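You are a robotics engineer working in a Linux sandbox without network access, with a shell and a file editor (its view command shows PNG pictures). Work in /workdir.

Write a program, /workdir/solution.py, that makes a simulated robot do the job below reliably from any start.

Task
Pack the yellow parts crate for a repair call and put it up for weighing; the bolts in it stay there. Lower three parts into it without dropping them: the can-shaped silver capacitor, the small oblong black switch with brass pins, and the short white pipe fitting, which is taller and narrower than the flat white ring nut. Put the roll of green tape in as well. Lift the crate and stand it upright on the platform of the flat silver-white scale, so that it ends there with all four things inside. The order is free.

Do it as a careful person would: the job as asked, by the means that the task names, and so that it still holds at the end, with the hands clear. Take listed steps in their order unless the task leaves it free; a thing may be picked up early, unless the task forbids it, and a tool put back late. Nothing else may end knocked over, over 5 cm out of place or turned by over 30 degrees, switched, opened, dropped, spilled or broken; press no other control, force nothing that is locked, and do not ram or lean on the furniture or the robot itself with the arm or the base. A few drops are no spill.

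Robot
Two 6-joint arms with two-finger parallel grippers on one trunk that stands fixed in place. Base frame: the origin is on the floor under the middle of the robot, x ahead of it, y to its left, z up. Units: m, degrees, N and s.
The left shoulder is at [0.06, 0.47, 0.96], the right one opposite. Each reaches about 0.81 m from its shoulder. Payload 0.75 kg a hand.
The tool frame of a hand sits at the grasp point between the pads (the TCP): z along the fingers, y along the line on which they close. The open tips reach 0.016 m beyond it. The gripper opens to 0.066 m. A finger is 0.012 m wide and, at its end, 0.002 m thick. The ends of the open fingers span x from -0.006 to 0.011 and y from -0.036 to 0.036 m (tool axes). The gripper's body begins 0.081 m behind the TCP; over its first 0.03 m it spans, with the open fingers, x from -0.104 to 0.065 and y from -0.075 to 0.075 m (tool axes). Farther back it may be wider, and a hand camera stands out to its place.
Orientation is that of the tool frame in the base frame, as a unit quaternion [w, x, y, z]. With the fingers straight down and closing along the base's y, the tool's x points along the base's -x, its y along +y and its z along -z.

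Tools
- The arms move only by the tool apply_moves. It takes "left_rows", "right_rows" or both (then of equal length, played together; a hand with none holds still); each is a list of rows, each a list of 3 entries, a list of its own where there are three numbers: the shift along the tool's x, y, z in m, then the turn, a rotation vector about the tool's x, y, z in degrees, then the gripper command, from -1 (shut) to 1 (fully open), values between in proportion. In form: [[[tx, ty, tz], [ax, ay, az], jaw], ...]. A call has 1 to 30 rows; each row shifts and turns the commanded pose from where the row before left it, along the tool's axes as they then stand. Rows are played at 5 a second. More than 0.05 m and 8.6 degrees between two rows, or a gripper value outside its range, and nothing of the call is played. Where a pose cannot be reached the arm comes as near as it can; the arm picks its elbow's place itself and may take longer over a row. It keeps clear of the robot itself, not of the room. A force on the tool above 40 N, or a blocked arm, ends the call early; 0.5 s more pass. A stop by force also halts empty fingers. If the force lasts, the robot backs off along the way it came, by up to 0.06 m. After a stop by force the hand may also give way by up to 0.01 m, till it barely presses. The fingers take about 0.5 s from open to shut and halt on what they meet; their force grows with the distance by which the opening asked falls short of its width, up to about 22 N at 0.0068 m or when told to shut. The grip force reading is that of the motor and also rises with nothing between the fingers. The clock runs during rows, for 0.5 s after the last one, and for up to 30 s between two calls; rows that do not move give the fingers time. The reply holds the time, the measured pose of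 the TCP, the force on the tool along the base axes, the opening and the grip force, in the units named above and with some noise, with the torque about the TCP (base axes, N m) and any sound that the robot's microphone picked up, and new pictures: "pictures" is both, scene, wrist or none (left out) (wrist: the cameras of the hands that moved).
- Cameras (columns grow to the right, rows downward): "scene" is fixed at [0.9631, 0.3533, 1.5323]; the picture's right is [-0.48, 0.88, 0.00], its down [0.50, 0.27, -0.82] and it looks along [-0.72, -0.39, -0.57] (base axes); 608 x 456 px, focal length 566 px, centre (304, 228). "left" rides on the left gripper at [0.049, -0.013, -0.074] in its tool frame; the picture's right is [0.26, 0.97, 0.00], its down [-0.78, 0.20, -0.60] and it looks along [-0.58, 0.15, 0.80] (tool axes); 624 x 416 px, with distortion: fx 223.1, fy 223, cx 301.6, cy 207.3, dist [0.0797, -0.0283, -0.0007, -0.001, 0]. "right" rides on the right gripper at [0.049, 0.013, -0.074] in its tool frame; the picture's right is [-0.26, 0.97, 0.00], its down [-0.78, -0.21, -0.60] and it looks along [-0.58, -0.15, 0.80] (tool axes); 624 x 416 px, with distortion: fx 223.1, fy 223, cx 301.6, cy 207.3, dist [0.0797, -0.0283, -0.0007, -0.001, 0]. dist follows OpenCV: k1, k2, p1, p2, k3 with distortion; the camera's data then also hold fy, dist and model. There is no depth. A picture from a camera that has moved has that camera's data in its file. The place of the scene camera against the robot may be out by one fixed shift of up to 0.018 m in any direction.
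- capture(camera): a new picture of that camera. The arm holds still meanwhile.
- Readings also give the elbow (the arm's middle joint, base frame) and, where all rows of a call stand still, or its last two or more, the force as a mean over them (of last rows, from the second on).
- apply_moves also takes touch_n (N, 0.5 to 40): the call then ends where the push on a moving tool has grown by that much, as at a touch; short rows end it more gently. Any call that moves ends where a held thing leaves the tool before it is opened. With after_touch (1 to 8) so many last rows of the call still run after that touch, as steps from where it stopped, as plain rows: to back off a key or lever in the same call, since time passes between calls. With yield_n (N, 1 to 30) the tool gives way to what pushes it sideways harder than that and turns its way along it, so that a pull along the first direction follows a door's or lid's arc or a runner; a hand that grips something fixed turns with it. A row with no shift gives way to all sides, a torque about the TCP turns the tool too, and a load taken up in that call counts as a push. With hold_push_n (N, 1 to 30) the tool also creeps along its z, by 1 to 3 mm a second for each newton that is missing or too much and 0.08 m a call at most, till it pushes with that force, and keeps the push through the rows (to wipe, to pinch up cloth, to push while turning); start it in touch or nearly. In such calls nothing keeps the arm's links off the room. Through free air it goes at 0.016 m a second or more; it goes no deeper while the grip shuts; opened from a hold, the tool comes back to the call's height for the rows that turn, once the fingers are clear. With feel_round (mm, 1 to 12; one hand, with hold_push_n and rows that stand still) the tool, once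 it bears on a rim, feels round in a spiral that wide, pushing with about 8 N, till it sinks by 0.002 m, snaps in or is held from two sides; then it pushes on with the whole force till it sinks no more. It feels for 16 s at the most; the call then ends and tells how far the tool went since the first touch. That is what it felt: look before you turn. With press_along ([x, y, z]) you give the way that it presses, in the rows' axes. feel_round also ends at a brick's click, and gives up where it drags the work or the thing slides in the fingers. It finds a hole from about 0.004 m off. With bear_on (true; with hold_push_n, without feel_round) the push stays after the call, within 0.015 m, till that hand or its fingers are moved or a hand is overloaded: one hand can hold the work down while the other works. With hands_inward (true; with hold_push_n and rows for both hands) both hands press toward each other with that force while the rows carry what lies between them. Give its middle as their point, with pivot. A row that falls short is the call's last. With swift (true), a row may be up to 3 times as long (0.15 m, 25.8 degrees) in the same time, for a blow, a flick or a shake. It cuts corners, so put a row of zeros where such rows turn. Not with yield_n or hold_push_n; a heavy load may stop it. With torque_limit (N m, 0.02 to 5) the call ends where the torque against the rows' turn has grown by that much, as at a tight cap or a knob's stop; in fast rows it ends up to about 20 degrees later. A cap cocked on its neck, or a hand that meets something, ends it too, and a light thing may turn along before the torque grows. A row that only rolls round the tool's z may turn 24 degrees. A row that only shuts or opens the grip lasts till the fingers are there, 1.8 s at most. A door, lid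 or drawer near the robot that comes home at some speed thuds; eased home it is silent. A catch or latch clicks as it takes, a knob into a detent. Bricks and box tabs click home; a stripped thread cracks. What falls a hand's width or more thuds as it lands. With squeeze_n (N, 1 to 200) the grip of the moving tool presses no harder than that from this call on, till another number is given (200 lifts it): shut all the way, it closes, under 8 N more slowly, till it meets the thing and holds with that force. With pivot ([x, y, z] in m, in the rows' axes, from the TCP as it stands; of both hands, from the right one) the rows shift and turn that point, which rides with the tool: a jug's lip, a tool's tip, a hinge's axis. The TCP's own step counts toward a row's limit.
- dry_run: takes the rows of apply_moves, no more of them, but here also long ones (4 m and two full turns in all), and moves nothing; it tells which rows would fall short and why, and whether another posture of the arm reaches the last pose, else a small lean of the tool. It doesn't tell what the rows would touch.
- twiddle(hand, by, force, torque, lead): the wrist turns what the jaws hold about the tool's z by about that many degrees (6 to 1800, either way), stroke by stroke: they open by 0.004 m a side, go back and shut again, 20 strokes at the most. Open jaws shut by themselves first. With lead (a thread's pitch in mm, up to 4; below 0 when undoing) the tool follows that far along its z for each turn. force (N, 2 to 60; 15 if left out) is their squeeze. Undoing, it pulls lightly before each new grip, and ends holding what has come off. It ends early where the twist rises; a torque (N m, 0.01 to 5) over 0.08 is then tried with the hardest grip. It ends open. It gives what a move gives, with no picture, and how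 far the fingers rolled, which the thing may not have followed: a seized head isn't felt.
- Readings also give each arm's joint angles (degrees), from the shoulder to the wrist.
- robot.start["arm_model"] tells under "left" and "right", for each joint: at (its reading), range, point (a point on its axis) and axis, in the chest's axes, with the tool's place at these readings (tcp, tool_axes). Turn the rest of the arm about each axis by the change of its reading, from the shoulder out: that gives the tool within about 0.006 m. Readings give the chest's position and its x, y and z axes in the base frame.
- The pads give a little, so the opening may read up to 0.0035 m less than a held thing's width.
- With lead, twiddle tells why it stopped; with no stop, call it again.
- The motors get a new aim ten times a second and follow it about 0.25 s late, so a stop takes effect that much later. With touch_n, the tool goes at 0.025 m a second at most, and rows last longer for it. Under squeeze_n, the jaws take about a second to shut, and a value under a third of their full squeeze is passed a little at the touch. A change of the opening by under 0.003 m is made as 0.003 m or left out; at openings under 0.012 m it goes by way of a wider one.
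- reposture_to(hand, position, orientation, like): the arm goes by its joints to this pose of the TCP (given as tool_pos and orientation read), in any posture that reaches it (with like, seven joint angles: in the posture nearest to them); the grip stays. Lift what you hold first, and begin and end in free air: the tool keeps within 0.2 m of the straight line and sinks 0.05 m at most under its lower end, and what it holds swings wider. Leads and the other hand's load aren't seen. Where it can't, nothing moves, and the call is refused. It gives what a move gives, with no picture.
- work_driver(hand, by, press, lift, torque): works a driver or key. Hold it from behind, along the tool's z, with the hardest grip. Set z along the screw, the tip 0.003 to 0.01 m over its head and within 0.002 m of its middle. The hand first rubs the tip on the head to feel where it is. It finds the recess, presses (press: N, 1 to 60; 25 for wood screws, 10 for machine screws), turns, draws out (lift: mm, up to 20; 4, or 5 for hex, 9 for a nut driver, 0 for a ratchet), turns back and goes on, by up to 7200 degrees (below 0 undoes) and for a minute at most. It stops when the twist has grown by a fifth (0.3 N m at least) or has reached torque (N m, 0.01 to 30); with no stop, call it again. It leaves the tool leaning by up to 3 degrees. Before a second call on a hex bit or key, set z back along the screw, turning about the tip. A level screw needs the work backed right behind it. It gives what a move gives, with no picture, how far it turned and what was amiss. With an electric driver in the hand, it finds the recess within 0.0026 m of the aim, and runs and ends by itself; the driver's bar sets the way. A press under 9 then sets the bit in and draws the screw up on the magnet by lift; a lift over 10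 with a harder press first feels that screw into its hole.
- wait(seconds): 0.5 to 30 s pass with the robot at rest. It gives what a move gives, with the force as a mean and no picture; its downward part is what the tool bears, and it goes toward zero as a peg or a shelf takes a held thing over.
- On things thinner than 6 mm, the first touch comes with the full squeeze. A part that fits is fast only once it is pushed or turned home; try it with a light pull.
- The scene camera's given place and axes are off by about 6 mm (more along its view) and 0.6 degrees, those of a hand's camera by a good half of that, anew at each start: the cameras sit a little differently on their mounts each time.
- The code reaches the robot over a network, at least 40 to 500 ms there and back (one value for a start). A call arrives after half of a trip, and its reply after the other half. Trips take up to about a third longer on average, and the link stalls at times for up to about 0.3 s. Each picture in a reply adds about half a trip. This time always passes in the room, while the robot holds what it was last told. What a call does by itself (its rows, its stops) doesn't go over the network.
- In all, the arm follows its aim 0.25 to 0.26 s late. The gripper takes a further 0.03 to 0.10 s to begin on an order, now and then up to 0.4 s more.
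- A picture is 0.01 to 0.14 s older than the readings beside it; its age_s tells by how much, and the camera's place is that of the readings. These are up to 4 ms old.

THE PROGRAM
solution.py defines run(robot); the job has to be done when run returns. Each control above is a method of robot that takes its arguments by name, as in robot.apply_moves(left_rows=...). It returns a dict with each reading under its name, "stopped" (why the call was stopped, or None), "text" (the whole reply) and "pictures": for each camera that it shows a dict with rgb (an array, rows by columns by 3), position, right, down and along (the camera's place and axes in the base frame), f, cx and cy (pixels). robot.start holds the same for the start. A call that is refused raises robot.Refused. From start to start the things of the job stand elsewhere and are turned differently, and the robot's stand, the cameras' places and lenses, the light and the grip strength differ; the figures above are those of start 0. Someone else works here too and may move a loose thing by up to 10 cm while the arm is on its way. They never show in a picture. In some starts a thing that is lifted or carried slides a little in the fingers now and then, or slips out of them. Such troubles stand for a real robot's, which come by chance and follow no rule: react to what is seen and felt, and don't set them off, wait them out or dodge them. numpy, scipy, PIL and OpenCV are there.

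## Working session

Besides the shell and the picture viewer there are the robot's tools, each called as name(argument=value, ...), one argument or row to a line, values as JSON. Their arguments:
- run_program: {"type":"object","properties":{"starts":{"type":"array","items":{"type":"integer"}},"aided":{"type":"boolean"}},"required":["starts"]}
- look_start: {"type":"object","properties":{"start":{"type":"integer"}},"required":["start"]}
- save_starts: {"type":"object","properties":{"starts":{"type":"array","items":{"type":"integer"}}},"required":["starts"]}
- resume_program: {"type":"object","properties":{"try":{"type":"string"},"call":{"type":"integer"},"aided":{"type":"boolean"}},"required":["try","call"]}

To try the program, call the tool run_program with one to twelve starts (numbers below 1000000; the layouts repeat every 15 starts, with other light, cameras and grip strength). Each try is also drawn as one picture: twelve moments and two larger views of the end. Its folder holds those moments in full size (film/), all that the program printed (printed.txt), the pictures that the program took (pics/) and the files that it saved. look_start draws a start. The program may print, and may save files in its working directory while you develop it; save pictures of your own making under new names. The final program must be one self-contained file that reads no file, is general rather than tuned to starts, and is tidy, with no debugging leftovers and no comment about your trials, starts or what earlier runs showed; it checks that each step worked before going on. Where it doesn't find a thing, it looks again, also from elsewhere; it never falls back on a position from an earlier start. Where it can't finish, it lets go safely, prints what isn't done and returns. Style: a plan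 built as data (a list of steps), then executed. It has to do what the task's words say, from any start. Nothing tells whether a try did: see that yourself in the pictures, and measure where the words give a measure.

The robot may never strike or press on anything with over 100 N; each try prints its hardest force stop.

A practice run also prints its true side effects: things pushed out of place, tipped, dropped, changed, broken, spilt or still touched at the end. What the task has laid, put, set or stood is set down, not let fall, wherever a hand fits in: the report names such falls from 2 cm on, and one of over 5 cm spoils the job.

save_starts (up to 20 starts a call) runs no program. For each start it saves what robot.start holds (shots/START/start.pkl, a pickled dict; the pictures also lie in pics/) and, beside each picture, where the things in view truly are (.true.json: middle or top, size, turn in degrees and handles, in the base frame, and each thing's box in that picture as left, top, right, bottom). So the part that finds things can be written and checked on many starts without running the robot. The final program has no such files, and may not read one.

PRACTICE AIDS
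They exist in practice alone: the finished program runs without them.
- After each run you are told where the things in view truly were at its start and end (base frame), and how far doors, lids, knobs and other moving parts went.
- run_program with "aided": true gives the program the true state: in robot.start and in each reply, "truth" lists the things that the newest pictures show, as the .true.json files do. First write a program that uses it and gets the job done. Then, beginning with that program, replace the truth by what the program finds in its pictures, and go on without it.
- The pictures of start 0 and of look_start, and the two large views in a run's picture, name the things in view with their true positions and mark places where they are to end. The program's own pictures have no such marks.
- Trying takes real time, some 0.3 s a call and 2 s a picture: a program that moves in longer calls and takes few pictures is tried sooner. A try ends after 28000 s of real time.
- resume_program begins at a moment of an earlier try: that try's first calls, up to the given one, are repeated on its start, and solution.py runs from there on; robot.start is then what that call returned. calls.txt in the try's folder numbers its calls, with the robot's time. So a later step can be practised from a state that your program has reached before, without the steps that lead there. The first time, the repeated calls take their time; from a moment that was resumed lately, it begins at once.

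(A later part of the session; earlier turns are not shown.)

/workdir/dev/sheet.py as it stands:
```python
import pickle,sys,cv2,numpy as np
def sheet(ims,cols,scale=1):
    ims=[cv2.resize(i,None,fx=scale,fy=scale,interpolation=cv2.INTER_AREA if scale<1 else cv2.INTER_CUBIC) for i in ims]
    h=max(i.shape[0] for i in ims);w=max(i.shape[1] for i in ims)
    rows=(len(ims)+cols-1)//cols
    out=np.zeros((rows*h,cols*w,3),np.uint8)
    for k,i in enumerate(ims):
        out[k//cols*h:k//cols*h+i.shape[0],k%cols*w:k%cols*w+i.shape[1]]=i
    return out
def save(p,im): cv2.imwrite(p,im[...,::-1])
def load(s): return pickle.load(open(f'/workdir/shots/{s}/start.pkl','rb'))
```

View /workdir/dev/sc0.png

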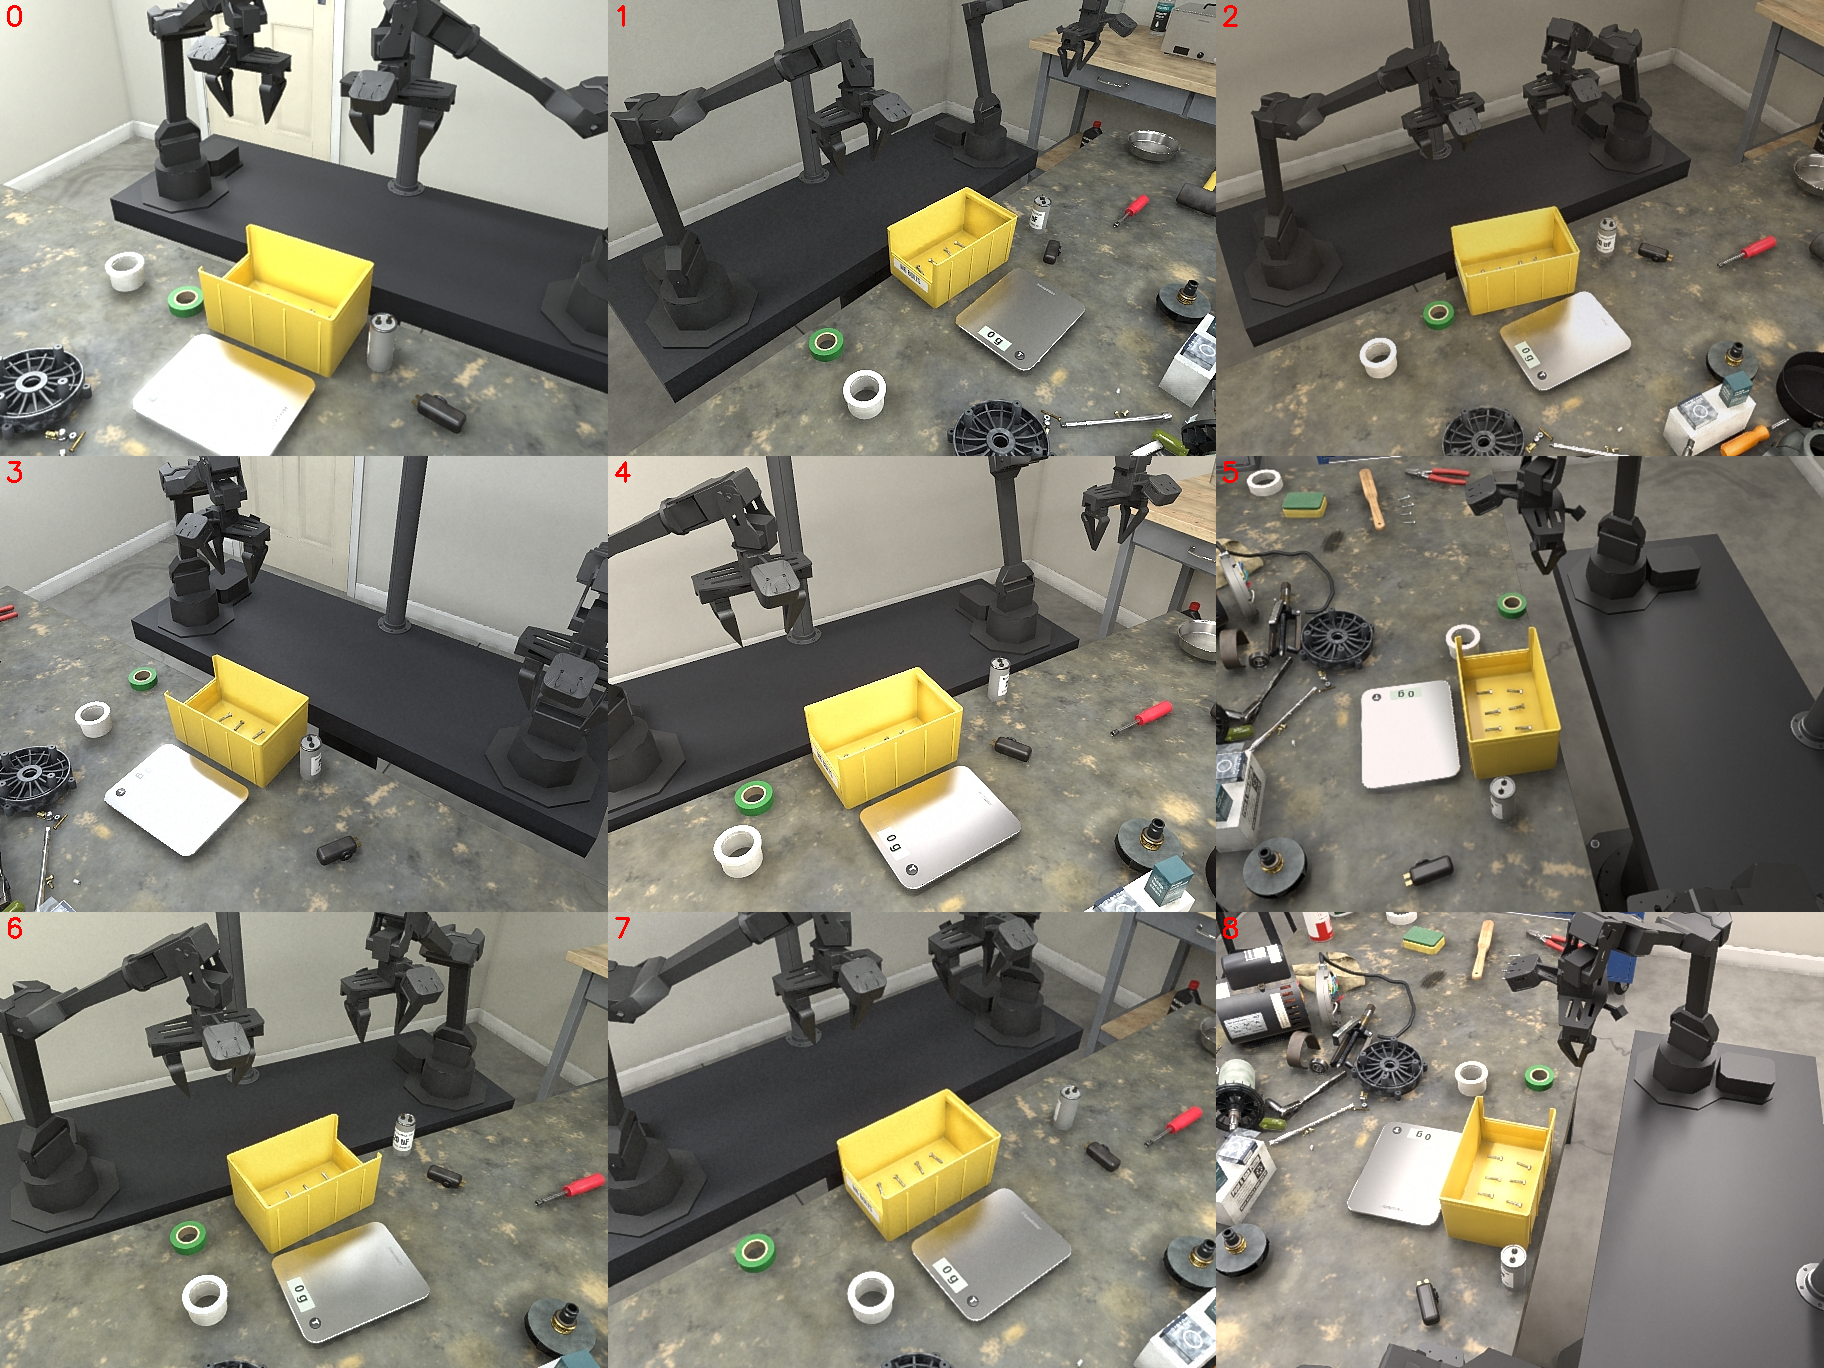

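View /workdir/dev/sc1.png

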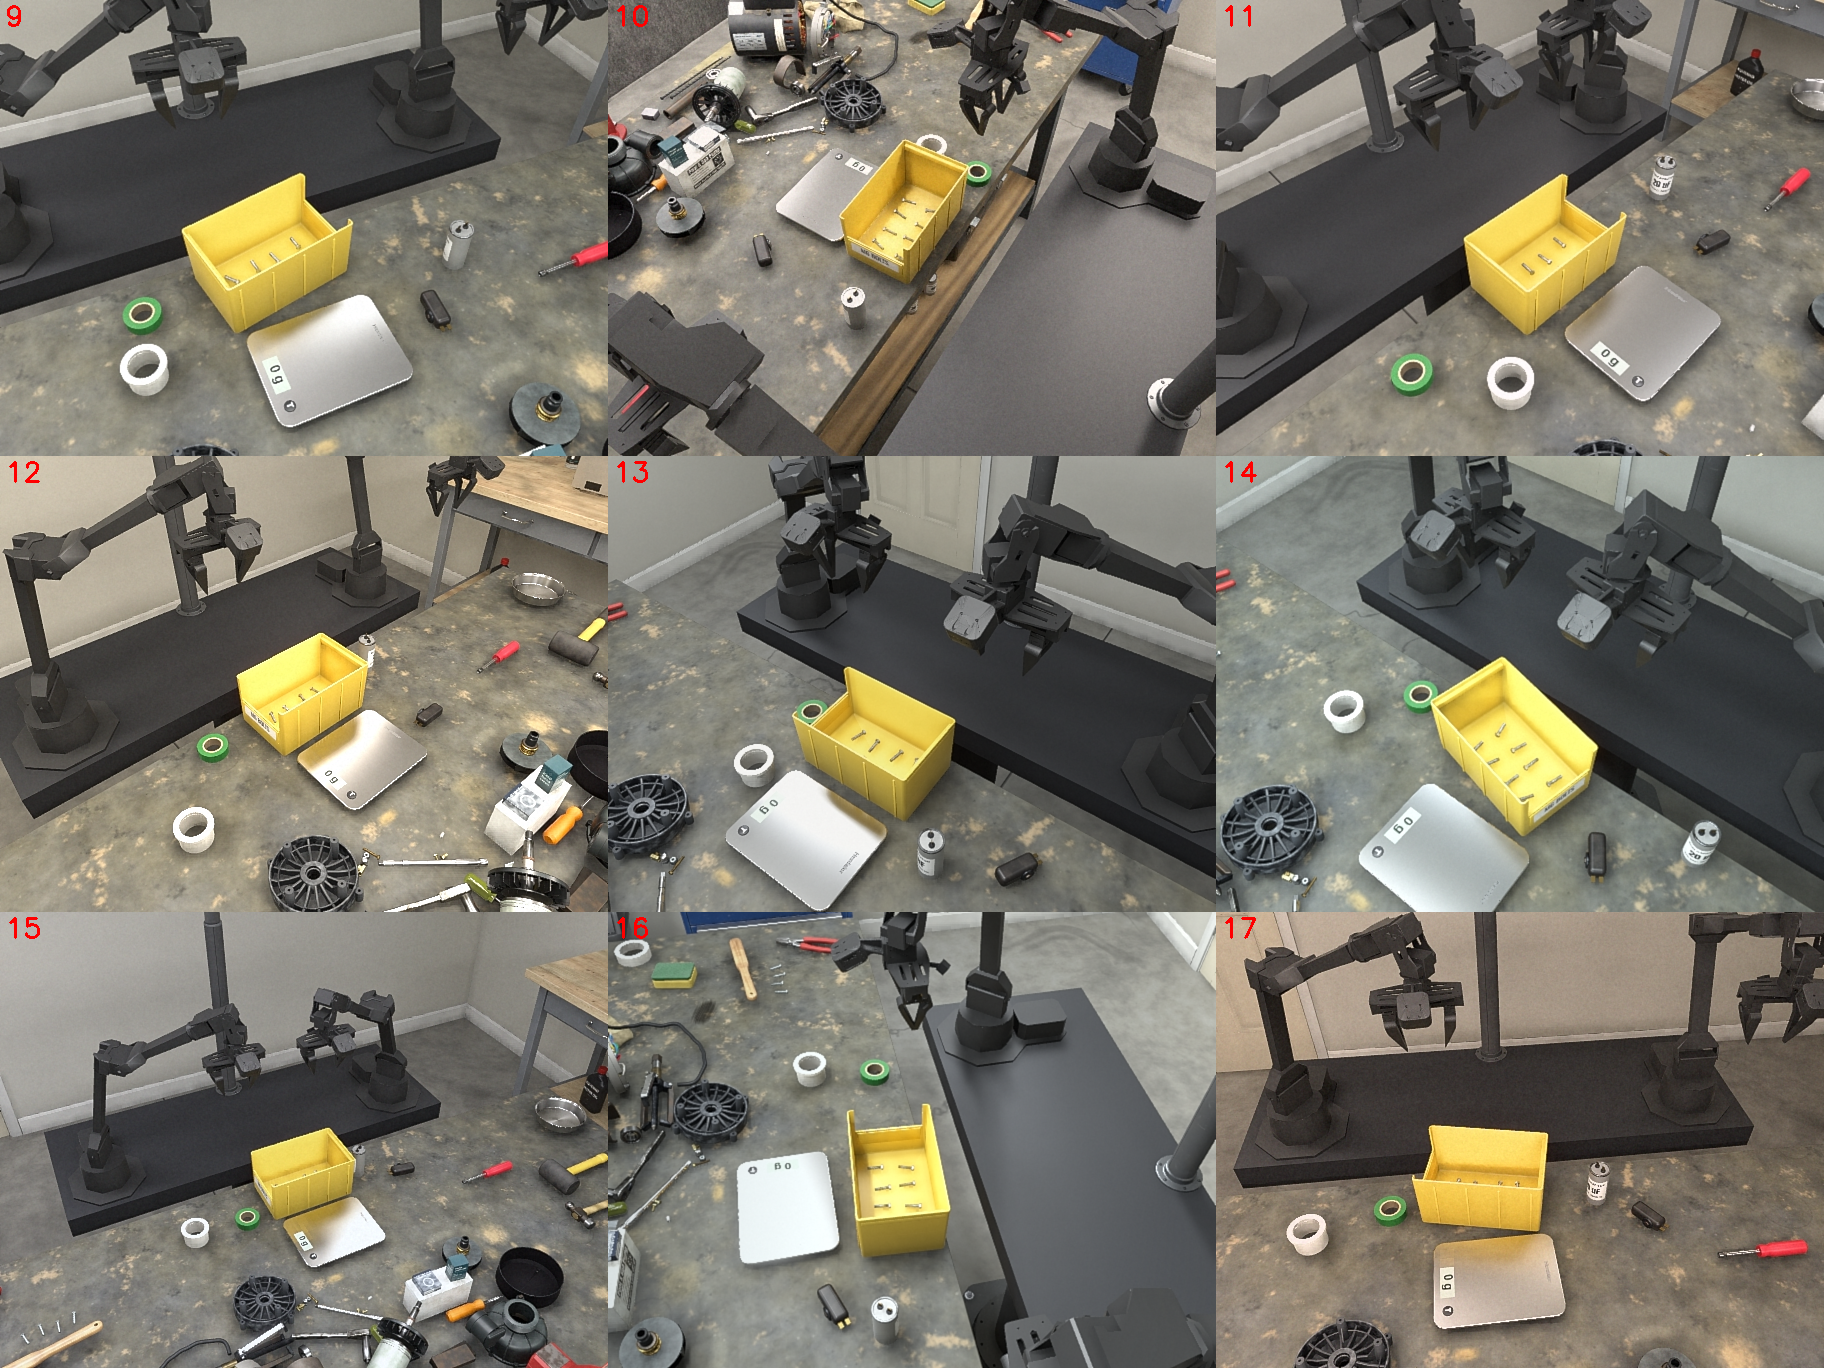

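```bash
cd /workdir/dev; cat >> sheet.py <<'E'
import json,glob
def truth(s):
    seen={}
    for f in sorted(glob.glob(f'/workdir/shots/{s}/pics/*.true.json')):
        for t in json.load(open(f))['things']:
            if t['name']!='hex bolt': seen[t['name']]=t
    return seen
E
python3 -c "
from sheet import *
names=set()
for s in range(20):
    T=truth(s); st=load(s)
    o=f'{s:2d} '
    for n in ['parts bin','kitchen scale','run capacitor','pressure switch','union tailpiece','insulating tape']:
        t=T.get(n)
        o+= (f'| {t[\"centre\"][0]:.3f} {t[\"centre\"][1]:6.3f} {t[\"yaw\"]:5.0f} ' if t else '| none ')
    print(o, T['parts bin']['foot_top_z'], st['left_tool_pos'][:2], st['right_tool_pos'][:2])
    for n,t in T.items():
        if n not in names: names.add(n); print('     ',t)
"
```

```text
 0 | 0.370  0.000     0 | 0.550  0.000     0 | 0.375  0.168   -57 | 0.427  0.279   -99 | 0.411 -0.318   115 | 0.413 -0.180    -8  [0.86, 0.985] [0.2673, 0.1142] [0.2544, -0.1397]
      {'name': 'run capacitor', 'centre': [0.375, 0.168, 0.909], 'size': [0.039, 0.039, 0.099], 'yaw': -57.0, 'tilt': 0, 'foot_top_z': [0.86, 0.959], 'box': [367, 313, 398, 372]}
      {'name': 'parts bin', 'centre': [0.37, 0.0, 0.922], 'size': [0.15, 0.235, 0.125], 'yaw': 0.0, 'tilt': 0, 'foot_top_z': [0.86, 0.985], 'handles': [[0.37, -0.115, 0.925]], 'box': [198, 225, 374, 377]}
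      {'name': 'pressure switch', 'centre': [0.427, 0.279, 0.873], 'size': [0.077, 0.034, 0.026], 'yaw': -99.0, 'tilt': 0, 'foot_top_z': [0.86, 0.885], 'box': [411, 393, 467, 434]}
      {'name': 'union tailpiece', 'centre': [0.411, -0.318, 0.881], 'size': [0.068, 0.068, 0.042], 'yaw': 115.0, 'tilt': 0, 'foot_top_z': [0.86, 0.902], 'box': [105, 252, 145, 292]}
      {'name': 'insulating tape', 'centre': [0.413, -0.18, 0.869], 'size': [0.062, 0.062, 0.019], 'yaw': -8.0, 'tilt': 0, 'foot_top_z': [0.86, 0.879], 'box': [168, 286, 205, 318]}
      {'name': 'kitchen scale pan', 'top': [0.55, 0.018, 0.878], 'size': [0.146, 0.14], 'yaw': 0.0}
      {'name': 'kitchen scale', 'centre': [0.55, 0.0, 0.869], 'size': [0.17, 0.22, 0.018], 'yaw': 0.0, 'tilt': 0, 'foot_top_z': [0.86, 0.878], 'box': [132, 334, 315, 456]}
 1 | 0.352 -0.032    -4 | 0.550 -0.050     0 | 0.415  0.216   -41 | 0.492  0.162   111 | 0.472 -0.382   125 | 0.337 -0.360  -178  [0.86, 0.985] [0.3001, 0.4706] [0.2828, -0.2133]
      {'name': 'long nut driver', 'centre': [0.548, 0.437, 0.871], 'size': [0.166, 0.026, 0.022], 'yaw': -90.0, 'tilt': 0, 'foot_top_z': [0.86, 0.882], 'box': [505, 195, 540, 228]}
 2 | 0.354 -0.056   -13 | 0.550 -0.050     0 | 0.379  0.166    30 | 0.450  0.254    36 | 0.421 -0.388   -52 | 0.370 -0.243    28  [0.86, 0.985] [0.2726, 0.0995] [0.2538, -0.1408]
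 3 | 0.370 -0.050     0 | 0.550 -0.050     0 | 0.360  0.114  -131 | 0.477  0.253   149 | 0.511 -0.322   -20 | 0.355 -0.351    -2  [0.86, 0.985] [0.3006, 0.4702] [0.2625, -0.1248]
 4 | 0.320 -0.050     0 | 0.500 -0.050     0 | 0.278  0.246   154 | 0.426  0.161  -151 | 0.395 -0.343   -66 | 0.292 -0.289   -70  [0.86, 0.985] [0.3006, 0.4696] [0.2844, -0.2115]
 5 | 0.370 -0.100     0 | 0.550 -0.100     0 | 0.402  0.085    65 | 0.534  0.169    12 | 0.427 -0.294   -42 | 0.311 -0.398    48  [0.86, 0.985] [0.3005, 0.4696] [0.2926, -0.2005]
 6 | 0.311 -0.046  -172 | 0.500 -0.050     0 | 0.255  0.208    31 | 0.373  0.236    35 | 0.454 -0.276  -166 | 0.310 -0.271    75  [0.86, 0.985] [0.2682, 0.1127] [0.3053, -0.1801]
      {'name': 'kitchen scale tare button', 'centre': [0.555, -0.136, 0.879], 'handles': [[0.555, -0.136, 0.881]], 'moves': 'slides', 'axis': [0.0, 0.0, -1.0], 'now': -0.0, 'shut_open': [0.0, 0.002], 'box': [309, 405, 321, 417]}
 7 | 0.365 -0.061     0 | 0.550 -0.050     0 | 0.405  0.273  -108 | 0.516  0.262   179 | 0.514 -0.258   101 | 0.331 -0.365   -13  [0.86, 0.985] [0.2729, 0.0995] [0.2547, -0.1389]
 8 | 0.370 -0.050     0 | 0.550 -0.050     0 | 0.307  0.121    92 | 0.431  0.191   -59 | 0.499 -0.305   -10 | 0.362 -0.353   136  [0.86, 0.985] [0.3007, 0.4697] [0.2577, -0.1333]
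 9 | 0.355 -0.020  -168 | 0.550  0.000     0 | 0.457  0.288   -81 | 0.543  0.196    -5 | 0.468 -0.264   164 | 0.359 -0.247  -141  [0.86, 0.985] [0.3007, 0.4701] [0.2752, -0.0921]
10 | 0.373 -0.055  -178 | 0.550 -0.050     0 | 0.338  0.171    85 | 0.584  0.145   -37 | 0.436 -0.258  -141 | 0.320 -0.263  -166  [0.86, 0.985] [0.3002, 0.4697] [0.2617, -0.1268]
11 | 0.354 -0.030  -180 | 0.550  0.000     0 | 0.367  0.295    30 | 0.521  0.244  -104 | 0.478 -0.228   -58 | 0.358 -0.322   -21  [0.86, 0.985] [0.2657, 0.1184] [0.2617, -0.1261]
12 | 0.370 -0.050     0 | 0.550 -0.050     0 | 0.350  0.165   157 | 0.561  0.139   -89 | 0.483 -0.393    65 | 0.334 -0.263   -32  [0.86, 0.985] [0.3005, 0.47] [0.2538, -0.1407]
13 | 0.364 -0.001     0 | 0.550  0.000     0 | 0.478  0.193    39 | 0.406  0.310   151 | 0.505 -0.163  -179 | 0.348 -0.175   120  [0.86, 0.985] [0.3028, 0.1845] [0.2679, -0.1119]
14 | 0.351 -0.021   166 | 0.550  0.000     0 | 0.312  0.302   123 | 0.410  0.183    33 | 0.456 -0.317    46 | 0.344 -0.240   154  [0.86, 0.985] [0.2736, 0.0986] [0.2559, -0.1366]
15 | 0.370  0.000     0 | 0.550  0.000     0 | 0.375  0.168   -57 | 0.427  0.279   -99 | 0.411 -0.318   115 | 0.413 -0.180    -8  [0.86, 0.985] [0.2712, 0.1048] [0.2597, -0.1298]
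16 | 0.352 -0.032    -4 | 0.550 -0.050     0 | 0.415  0.216   -41 | 0.492  0.162   111 | 0.472 -0.382   125 | 0.337 -0.360  -178  [0.86, 0.985] [0.3, 0.4706] [0.3016, -0.1864]
17 | 0.354 -0.056   -13 | 0.550 -0.050     0 | 0.379  0.166    30 | 0.450  0.254    36 | 0.421 -0.388   -52 | 0.370 -0.243    28  [0.86, 0.985] [0.2999, 0.47] [0.2543, -0.1402]
18 | 0.370 -0.050     0 | 0.550 -0.050     0 | 0.360  0.114  -131 | 0.477  0.253   149 | 0.511 -0.322   -20 | 0.355 -0.351    -2  [0.86, 0.985] [0.273, 0.0998] [0.3047, -0.1817]
19 | 0.320 -0.050     0 | 0.500 -0.050     0 | 0.278  0.246   154 | 0.426  0.161  -151 | 0.395 -0.343   -66 | 0.292 -0.289   -70  [0.86, 0.985] [0.3006, 0.4695] [0.2972, -0.1928]
```

```bash
cd /workdir; cat > dev/base.py <<'E'
import numpy as np, pickle
from scipy.spatial.transform import Rotation as Rot
def quat2R(q): return Rot.from_quat([q[1],q[2],q[3],q[0]]).as_matrix()
def rot(axis,deg):
    v=np.zeros(3); v['xyz'.index(axis)]=np.radians(deg); return Rot.from_rotvec(v).as_matrix()
DOWN=np.diag([-1.,1.,-1.])
def tool(yaw=0,fwd=0,side=0):
    return rot('z',yaw)@rot('y',-fwd)@rot('x',side)@DOWN
class Bot:
    def __init__(s,robot):
        s.r=robot; s.last=robot.start; s.jaw={'left':1.,'right':1.}; s.log=[]
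    def pose(s,h): return np.array(s.last[h+'_tool_pos']),quat2R(s.last[h+'_orientation'])
    def rows(s,h,p,R,step=0.04,turn=7,n=None):
        p0,R0=s.pose(h); rv=Rot.from_matrix(R0.T@R).as_rotvec()
        if n is None: n=int(max(1,np.ceil(np.linalg.norm(p-p0)/step),np.ceil(np.degrees(np.linalg.norm(rv))/turn)))
        out=[]
        for k in range(n):
            Rk=R0@Rot.from_rotvec(rv*k/n).as_matrix()
            out.append([(Rk.T@(p-p0)/n).tolist(),np.degrees(rv/n).tolist(),s.jaw[h]])
        return out
    def note(s,tag,rep):
        s.last=rep; s.log.append((tag,rep))
    def go(s,h,p,R,pictures='none',tag='',step=0.04,still=0,**kw):
        p=np.array(p,float); rows=s.rows(h,p,R,step)+[[[0,0,0],[0,0,0],s.jaw[h]]]*still
        while rows:
            rep=s.r.apply_moves(**{h+'_rows':rows[:30]},pictures=pictures if len(rows)<=30 else 'none',**kw); rows=rows[30:]
            s.note(tag,rep)
            if rep['stopped']: break
        q,Q=s.pose(h)
        print(tag,h,'t',rep['t'],'pos',q,'err',np.round((q-p)*1000,1),'rot',np.round(np.degrees(Rot.from_matrix(Q@R.T).as_rotvec()),1),'F',rep[h+'_contact_force'],'gap',rep[h+'_finger_gap'],rep['stopped'] or '')
        return rep
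    def grip(s,h,jaw,pictures='none',**kw):
        s.jaw[h]=jaw; rep=s.r.apply_moves(**{h+'_rows':[[[0,0,0],[0,0,0],jaw]]},pictures=pictures,**kw); s.note('grip',rep)
        print('grip',h,jaw,'t',rep['t'],'gap',rep[h+'_finger_gap'],'f',rep[h+'_gripper_force'],'pos',rep[h+'_tool_pos'],rep['stopped'] or ''); return rep
    def snap(s,cam,tag=''):
        rep=s.r.capture(camera=cam); s.log.append((tag,rep)); return rep
    def save(s,name='log.pkl'): pickle.dump(s.log,open(name,'wb'))
E
cat > dev/e1.py <<'E'
def run(robot):
    b=Bot(robot)
    print(robot.start.keys()); print([m for m in dir(robot) if not m.startswith('_')])
    cam=robot.start['pictures']['scene']
    P=np.array([0.47,0.2,1.2])
    # tool z along picture's down, so that the camera sees the gripper side on
    view=P+[0,0,0.08]-cam['position']; view/=np.linalg.norm(view)
    z=cam['down']-view*(cam['down']@view); z/=np.linalg.norm(z)
    x0=view; y0=np.cross(z,x0)
    R0=np.array([x0,y0,z]).T
    rep=b.go('left',P,R0,tag='a'); print(rep['text'])
    b.go('left',P,R0,tag='a2')
    rep=b.go('left',P,R0,tag='front',pictures='scene')
    for a in (-90,0,90):
        b.go('left',P,R0@rot('z',a),tag='x')
        b.go('left',P,R0@rot('z',a),tag=f'side{a}',pictures='scene')
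    b.go('left',P,R0,tag='x')
    b.grip('left',-1,pictures='both')
    b.grip('left',0,pictures='both')
    for k in range(3):
        rep=robot.apply_moves(left_rows=[[[0,0,0],[0,0,0],0]]); print(rep['left_tool_pos'])
    for k in range(6):
        rep=robot.apply_moves(left_rows=[[[0,0,0.002],[0,0,0],0]]); print(rep['left_tool_pos'],rep['t'])
    rep=b.snap('right'); print(rep.keys()); print(rep['text'])
    print(robot.dry_run(left_rows=[[[0,0,0.5],[0,0,0],0]]))
    b.save()
E
cat dev/base.py dev/e1.py > solution.py
```

```text
(no output)
```

run_program(
  starts=[0],
  aided=true,
)

```text
start 0: the program ran to its end; ended at 24 s after 23 calls; force stops 0; side effects: none; picture: runs/002_start0/film.png
truly, at the start (base frame, m): run capacitor middle [0.375, 0.168, 0.909], turned -57.0 degrees; parts bin middle [0.37, 0.0, 0.922], turned 0.0 degrees; pressure switch middle [0.427, 0.279, 0.873], turned -99.0 degrees; union tailpiece middle [0.411, -0.318, 0.881], turned 115.0 degrees; insulating tape middle [0.413, -0.18, 0.869], turned -8.0 degrees; kitchen scale pan top [0.55, 0.018, 0.878], turned 0.0 degrees; hex bolt middle [0.34, 0.063, 0.869], turned 13.0 degrees; hex bolt middle [0.343, -0.066, 0.869], turned -18.0 degrees; hex bolt middle [0.341, 0.023, 0.869], turned -10.0 degrees; hex bolt middle [0.395, 0.065, 0.869], turned 24.0 degrees; hex bolt middle [0.346, -0.026, 0.869], turned 2.0 degrees; hex bolt middle [0.401, -0.072, 0.869], turned -4.0 degrees; hex bolt middle [0.392, -0.023, 0.869], turned 2.0 degrees; kitchen scale middle [0.55, 0.0, 0.869], turned 0.0 degrees
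truly, at the end (base frame, m): run capacitor middle [0.375, 0.168, 0.909], turned -57.0 degrees; parts bin middle [0.37, 0.0, 0.922], turned 0.0 degrees; pressure switch middle [0.427, 0.279, 0.873], turned -99.0 degrees; union tailpiece middle [0.411, -0.318, 0.881], turned 115.0 degrees; insulating tape middle [0.413, -0.18, 0.869], turned -8.0 degrees; kitchen scale pan top [0.55, 0.018, 0.878], turned 0.0 degrees; hex bolt middle [0.343, -0.066, 0.869], turned -18.0 degrees; hex bolt middle [0.395, 0.065, 0.869], turned 24.0 degrees; hex bolt middle [0.346, -0.026, 0.869], turned 2.0 degrees; hex bolt middle [0.401, -0.072, 0.869], turned -4.0 degrees; hex bolt middle [0.34, 0.063, 0.869], turned 13.0 degrees; hex bolt middle [0.341, 0.023, 0.869], turned -10.0 degrees; kitchen scale middle [0.55, 0.0, 0.869], turned 0.0 degrees; worn shaft seal middle [0.764, 0.233, 0.912], turned -90.0 degrees; pump impeller middle [0.764, 0.233, 0.904], turned -90.0 degrees; kitchen scale tare button middle [0.605, -0.086, 0.879], slid to -0.0 (shut 0.0, open 0.002)
truly, parts that move: shaft seal box lid turns from 0 (shut) to 150 (open) degrees: -0 at the start, -0 to -0 on the way, -0 at the end; kitchen scale tare button slides from 0 (shut) to 2 (open) mm: -0 at the start, -0 to -0 on the way, -0 at the end
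1661] 23.5
dict_keys(['stopped', 'text', 'taken', 'truth', 'pictures'])
taken
{'stopped': None, 'text': 'every row is in reach', 'every row is in reach': '', 'truth': [{'name': 'run capacitor', 'centre': [0.375, 0.168, 0.909], 'size': [0.039, 0.039, 0.099], 'yaw': -57.0, 'tilt': 0, 'foot_top_z': [0.86, 0.959]}, {'name': 'parts bin', 'centre': [0.37, 0.0, 0.922], 'size': [0.15, 0.235, 0.125], 'yaw': 0.0, 'tilt': 0, 'foot_top_z': [0.86, 0.985], 'handles': [[0.37, -0.115, 0.925]]}, {'name': 'pressure switch', 'centre': [0.427, 0.279, 0.873], 'size': [0.077, 0.034, 0.026], 'yaw': -99.0, 'tilt': 0, 'foot_top_z': [0.86, 0.885]}, {'name': 'union tailpiece', 'centre': [0.411, -0.318, 0.881], 'size': [0.068, 0.068, 0.042], 'yaw': 115.0, 'tilt': 0, 'foot_top_z': [0.86, 0.902]}, {'name': 'insulating tape', 'centre': [0.413, -0.18, 0.869], 'size': [0.062, 0.062, 0.019], 'yaw': -8.0, 'tilt': 0, 'foot_top_z': [0.86, 0.879]}, {'name': 'kitchen scale pan', 'top': [0.55, 0.018, 0.878], 'size': [0.146, 0.14], 'yaw': 0.0}, {'name': 'hex bolt', 'centre': [0.343, -0.066, 0.869], 'size': [0.03, 0.011, 0.009], 'yaw': -18.0, 'tilt': 0, 'foot_top_z': [0.864, 0.873]}, {'name': 'hex bolt', 'centre': [0.395, 0.065, 0.869], 'size': [0.03, 0.011, 0.009], 'yaw': 24.0, 'tilt': 0, 'foot_top_z': [0.864, 0.873]}, {'name': 'hex bolt', 'centre': [0.346, -0.026, 0.869], 'size': [0.03, 0.011, 0.009], 'yaw': 2.0, 'tilt': 0, 'foot_top_z': [0.864, 0.873]}, {'name': 'hex bolt', 'centre': [0.401, -0.072, 0.869], 'size': [0.03, 0.011, 0.009], 'yaw': -4.0, 'tilt': 0, 'foot_top_z': [0.864, 0.873]}, {'name': 'hex bolt', 'centre': [0.34, 0.063, 0.869], 'size': [0.03, 0.011, 0.009], 'yaw': 13.0, 'tilt': 0, 'foot_top_z': [0.864, 0.873]}, {'name': 'hex bolt', 'centre': [0.341, 0.023, 0.869], 'size': [0.03, 0.011, 0.009],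 'yaw': -10.0, 'tilt': 0, 'foot_top_z': [0.864, 0.873]}, {'name': 'kitchen scale', 'centre': [0.55, 0.0, 0.869], 'size': [0.17, 0.22, 0.018], 'yaw': 0.0, 'tilt': 0, 'foot_top_z': [0.86, 0.878]}, {'name': 'worn shaft seal', 'centre': [0.764, 0.233, 0.912], 'size': [0.03, 0.03, 0.019], 'yaw': -90.0, 'tilt': 0, 'foot_top_z': [0.902, 0.921]}, {'name': 'pump impeller', 'centre': [0.764, 0.233, 0.904], 'size': [0.092, 0.092, 0.088], 'yaw': -90.0, 'tilt': 180, 'foot_top_z': [0.86, 0.947]}, {'name': 'kitchen scale tare button', 'centre': [0.605, -0.086, 0.879], 'handles': [[0.605, -0.086, 0.881]], 'moves': 'slides', 'axis': [0.0, 0.0, -1.0], 'now': -0.0, 'shut_open': [0.0, 0.002]}], 'pictures': {}}
```

```bash
cd /workdir/runs/002_start0; ls . pics; cut -c1-200 printed.txt | head -52; head -5 calls.txt | cut -c1-300; cd /workdir/dev; python3 -c "
from sheet import *
L=pickle.load(open('../runs/002_start0/log.pkl','rb'))
ims=[r['pictures']['scene']['rgb'] for t,r in L if r['pictures'] and 'scene' in r['pictures']]
g=lambda i:(255*(i/255.)**0.6).astype(np.uint8)
save('a.png',sheet([g(i[0:300,170:500]) for i in ims],3,2))
"
```

```text
.:
calls.txt
film
film.png
log.pkl
pics
printed.txt
solution.py

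pics:
000_left.json
000_left.png
000_right.json
000_right.png
000_scene.json
000_scene.png
003_scene.json
003_scene.png
005_scene.json
005_scene.png
007_scene.json
007_scene.png
009_scene.json
009_scene.png
011_left.json
011_left.png
011_scene.json
011_scene.png
012_left.json
012_left.png
012_scene.json
012_scene.png
023_right.json
023_right.png
dict_keys(['stopped', 'text', 't', 'left_tool_pos', 'left_orientation', 'left_contact_force', 'left_wrist_torque', 'left_finger_gap', 'left_gripper_force', 'left_joint angles', 'left_elbow', 'right_to
['Refused', 'start']
a left t 1.6 pos [0.4053 0.1687 1.1949] err [-64.7 -31.3  -5.1] rot [-4.9  6.5 -7.1] F [-5.8, 8.1, -13.2] gap 0.066 
t: 1.6
left_tool_pos: [0.4053, 0.1687, 1.1949]
left_orientation: [0.157, -0.103, 0.981, 0.043]
left_contact_force: [-5.8, 8.1, -13.2]
left_wrist_torque: [-2.11, -3.03, -1.1]
left_finger_gap: 0.066
left_gripper_force: 0.1
left_joint angles: [48.7, 32.3, 0.0, 15.4, -21.2, 123.8, 47.3]
left_elbow: [0.1992, 0.3121, 1.1818]
left hand out of reach, approached as far as the arm can: row 5 (row 5: joint 5 at its end (1 is at the shoulder); short by 0.037 m and 5.0 degrees)
right_tool_pos: [0.2545, -0.1397, 1.1724]
right_orientation: [-0.002, 0.0, 1.0, -0.004]
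right_contact_force: [-1.7, -3.4, -3.0]
right_wrist_torque: [0.1, 0.04, 0.05]
right_finger_gap: 0.066
right_gripper_force: 0.0
right_joint angles: [59.5, 10.6, 0.0, 54.1, 0.0, 115.8, 59.5]
right_elbow: [0.1182, -0.372, 1.2438]
left joints allow a turn about the tool's z of: [220.0, -120.0]
chest position: [0.0001, 0.0, 0.96]
chest axes: [[1.0, 0.0, 0.0], [0.0, 1.0, 0.0], [0.0, 0.0, 1.0]]
a2 left t 2.5 pos [0.4108 0.175  1.1942] err [-59.2 -25.   -5.8] rot [-3.9  6.1 -6.1] F [-4.7, 8.9, -10.5] gap 0.066 
front left t 3.7 pos [0.4183 0.1813 1.195 ] err [-51.7 -18.7  -5. ] rot [-3.4  5.1 -5.1] F [0.4, -0.3, 0.1] gap 0.066 
x left t 5.7 pos [0.4384 0.1895 1.1853] err [-31.6 -10.5 -14.7] rot [ 18.4  15.4 -53.1] F [-2.7, 1.0, -7.1] gap 0.066 
side-90 left t 6.8 pos [0.4406 0.1917 1.1837] err [-29.4  -8.3 -16.3] rot [ 16.4  14.4 -46.9] F [-1.1, -0.2, -2.8] gap 0.066 
x left t 7.8 pos [0.4426 0.1924 1.1844] err [-27.4  -7.6 -15.6] rot [-14.7  -5.   31.9] F [-0.2, -1.8, -1.3] gap 0.066 
side0 left t 8.8 pos [0.443  0.1972 1.1915] err [-27.   -2.8  -8.5] rot [-13.2  -4.7  26.6] F [-2.0, 0.2, -0.4] gap 0.066 
x left t 10.2 pos [0.4437 0.2006 1.1933] err [-26.3   0.6  -6.7] rot [-40.9 -22.2  96.1] F [-5.6, 3.3, -2.1] gap 0.066 
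side90 left t 11.7 pos [0.4441 0.2002 1.1911] err [-25.9   0.2  -8.9] rot [-38.1 -20.7  90.1] F [-7.0, 6.2, -6.7] gap 0.066 
x left t 12.7 pos [0.4484 0.1974 1.1803] err [-21.6  -2.6 -19.7] rot [-4.3  0.6  8.1] F [10.3, -10.1, 6.8] gap 0.066 
grip left -1 t 14.0 gap 0.0 f 15.9 pos [0.4447, 0.2014, 1.1945] 
grip left 0 t 15.3 gap 0.033 f 0.1 pos [0.4505, 0.1973, 1.178] 
[0.4504, 0.1974, 1.1781]
[0.4504, 0.1975, 1.1782]
[0.4503, 0.1975, 1.1783]
[0.451, 0.1967, 1.175] 19.0
[0.4515, 0.1981, 1.1734] 19.9
[0.4523, 0.1986, 1.1711] 20.8
[0.4521, 0.1986, 1.1694] 21.7
[0.4529, 0.1994, 1.1692] 22.6
[0.4541, 0.1992, 1.1661] 23.5
dict_keys(['stopped', 'text', 'taken', 'truth', 'pictures'])
taken
{'stopped': None, 'text': 'every row is in reach', 'every row is in reach': '', 'truth': [{'name': 'run capacitor', 'centre': [0.375, 0.168, 0.909], 'size': [0.039, 0.039, 0.099], 'yaw': -57.0, 'tilt'
1 1.6 s apply_moves
2 2.5 s apply_moves
3 3.7 s apply_moves
4 5.7 s apply_moves
5 6.8 s apply_moves
```

View /workdir/dev/a.png

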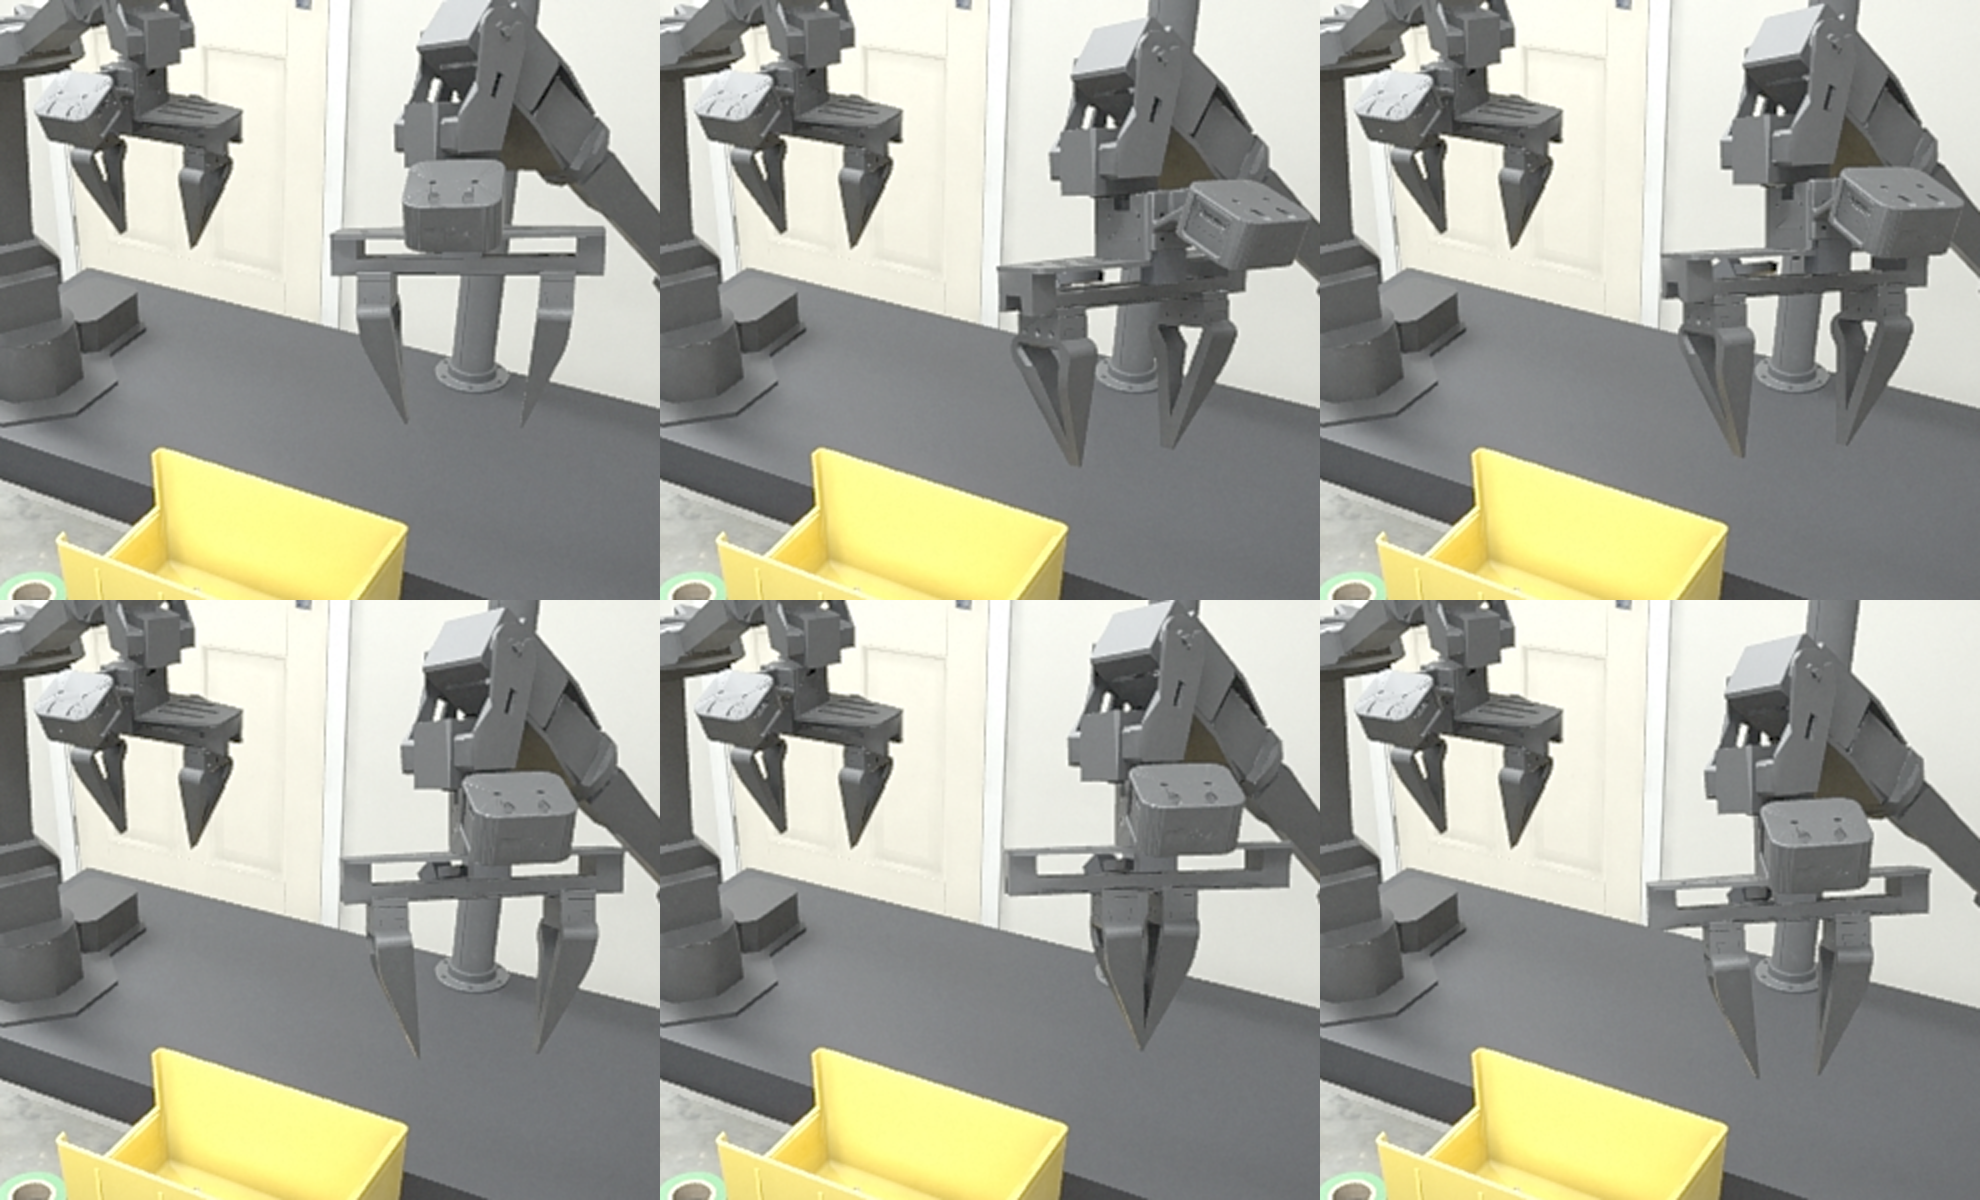

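```bash
cd /workdir; cat >> dev/base.py <<'E'
def ik(h,p,R):
    sg=1 if h=='left' else -1
    d=np.array(p)-0.1997*R[:,2]-[0.06,0.47*sg,0.96]; L=np.linalg.norm(d); az=np.arctan2(d[1],d[0]); r=np.hypot(d[0],d[1])
    L1,L2=0.3059,0.3; Lc=min(L,0.6058)
    th=np.arctan2(r,d[2]); a=np.arccos((L1**2+Lc**2-L2**2)/(2*L1*Lc)); b=np.arccos((L2**2+Lc**2-L1**2)/(2*L2*Lc))
    fa=th+b
    F=rot('z',np.degrees(az))@rot('y',np.degrees(fa))
    M=F.T@R
    e=Rot.from_matrix(M).as_euler('ZYZ',degrees=True)
    return round(L,3),np.round([np.degrees(az),np.degrees(th-a)-11.31,np.degrees(a+b)+11.31,*e],1)
E
cat > dev/e2.py <<'E'
def run(robot):
    b=Bot(robot)
    cam=robot.start['pictures']['scene']
    P=np.array([0.40,0.30,1.10])
    view=P+[-0.04,-0.02,0.07]-cam['position']; view/=np.linalg.norm(view)
    z=cam['down']-view*(cam['down']@view); z/=np.linalg.norm(z)
    R0=np.array([view,np.cross(z,view),z]).T
    b.go('right',[0.25,-0.4,1.15],tool(),tag='away')
    for a in (0,-90,0,90,160,90,0):
        R=R0@rot('z',a); print(ik('left',P,R))
        b.go('left',P,R,tag='x')
        r=b.go('left',P,R,tag=f'side{a}',pictures='scene'); print(r['left_joint angles'])
    for p,R in [((0.36,0.2,1.08),tool(0,10)),((0.36,0.1,1.06),tool(-90,25)),((0.36,0.05,1.05),tool(0,20,-10)),((0.40,0.23,1.0),tool(0,0)),((0.42,0.29,0.96),tool(0,0)),((0.45,0.15,1.05),tool(-45,35)),((0.3,0.3,1.1),tool(0,0))]:
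        print(ik('left',p,R)); b.go('left',p,R,tag='x'); b.go('left',p,R,tag='view',pictures='wrist')
    for p,R in [((0.36,-0.3,1.05),tool(0,10)),((0.41,-0.32,0.97),tool(0,0)),((0.41,-0.2,1.05),tool(0,10)),((0.36,-0.1,1.06),tool(90,25)),((0.36,-0.05,1.05),tool(0,20,10)),((0.45,-0.15,1.05),tool(45,35)),((0.3,-0.3,1.1),tool(0,0))]:
        print(ik('right',p,R)); b.go('right',p,R,tag='x'); r=b.go('right',p,R,tag='view',pictures='wrist'); print(r['right_joint angles'])
    b.save()
E
cat dev/base.py dev/e2.py > solution.py; cd dev; python3 -c "
from base import *
print(ik('left',[0.2673, 0.1142, 1.1721],tool()),ik('right',[0.2544, -0.1397, 1.1723],tool()))
for p,R in [((0.36,0.2,1.08),tool(0,10)),((0.36,0.1,1.06),tool(-90,25)),((0.36,0.05,1.05),tool(0,20,-10)),((0.40,0.23,1.0),tool(0,0)),((0.42,0.29,0.96),tool(0,0)),((0.45,0.15,1.05),tool(-45,35)),((0.3,0.3,1.1),tool(0,0))]: print(ik('left',p,R),R[:,2].round(2))
"
```

```text
(np.float64(0.582), array([-59.8,  17.8,  43.4,   0. , 118.8, -59.8])) (np.float64(0.563), array([ 59.5,  10.1,  54.8,  -0. , 115.1,  59.5]))
(np.float64(0.494), array([-45.5,   3.7,  82.2,   7.1,  87. , -45.4])) [ 0.17  0.   -0.98]
(np.float64(0.501), array([-43.6,  10.6,  79.9, -18.7,  72.6,  49.4])) [ 0.   -0.42 -0.91]
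(np.float64(0.527), array([-58.9,  18.1,  70.3,  12. ,  72.7, -58.8])) [ 0.34 -0.17 -0.93]
(np.float64(0.48), array([-35.2,  11.6,  86.4,   0. ,  81.9, -35.2])) [ 0.  0. -1.]
(np.float64(0.449), array([-26.6,  10.7,  95.6,   0. ,  73.7, -26.6])) [ 0.  0. -1.]
(np.float64(0.466), array([-37.7,   6.4,  90.8,  -5.6,  48.1,   9.7])) [ 0.41 -0.41 -0.82]
(np.float64(0.449), array([-35.3, -12.1,  95.6,  -0. ,  96.5, -35.3])) [ 0.  0. -1.]
```

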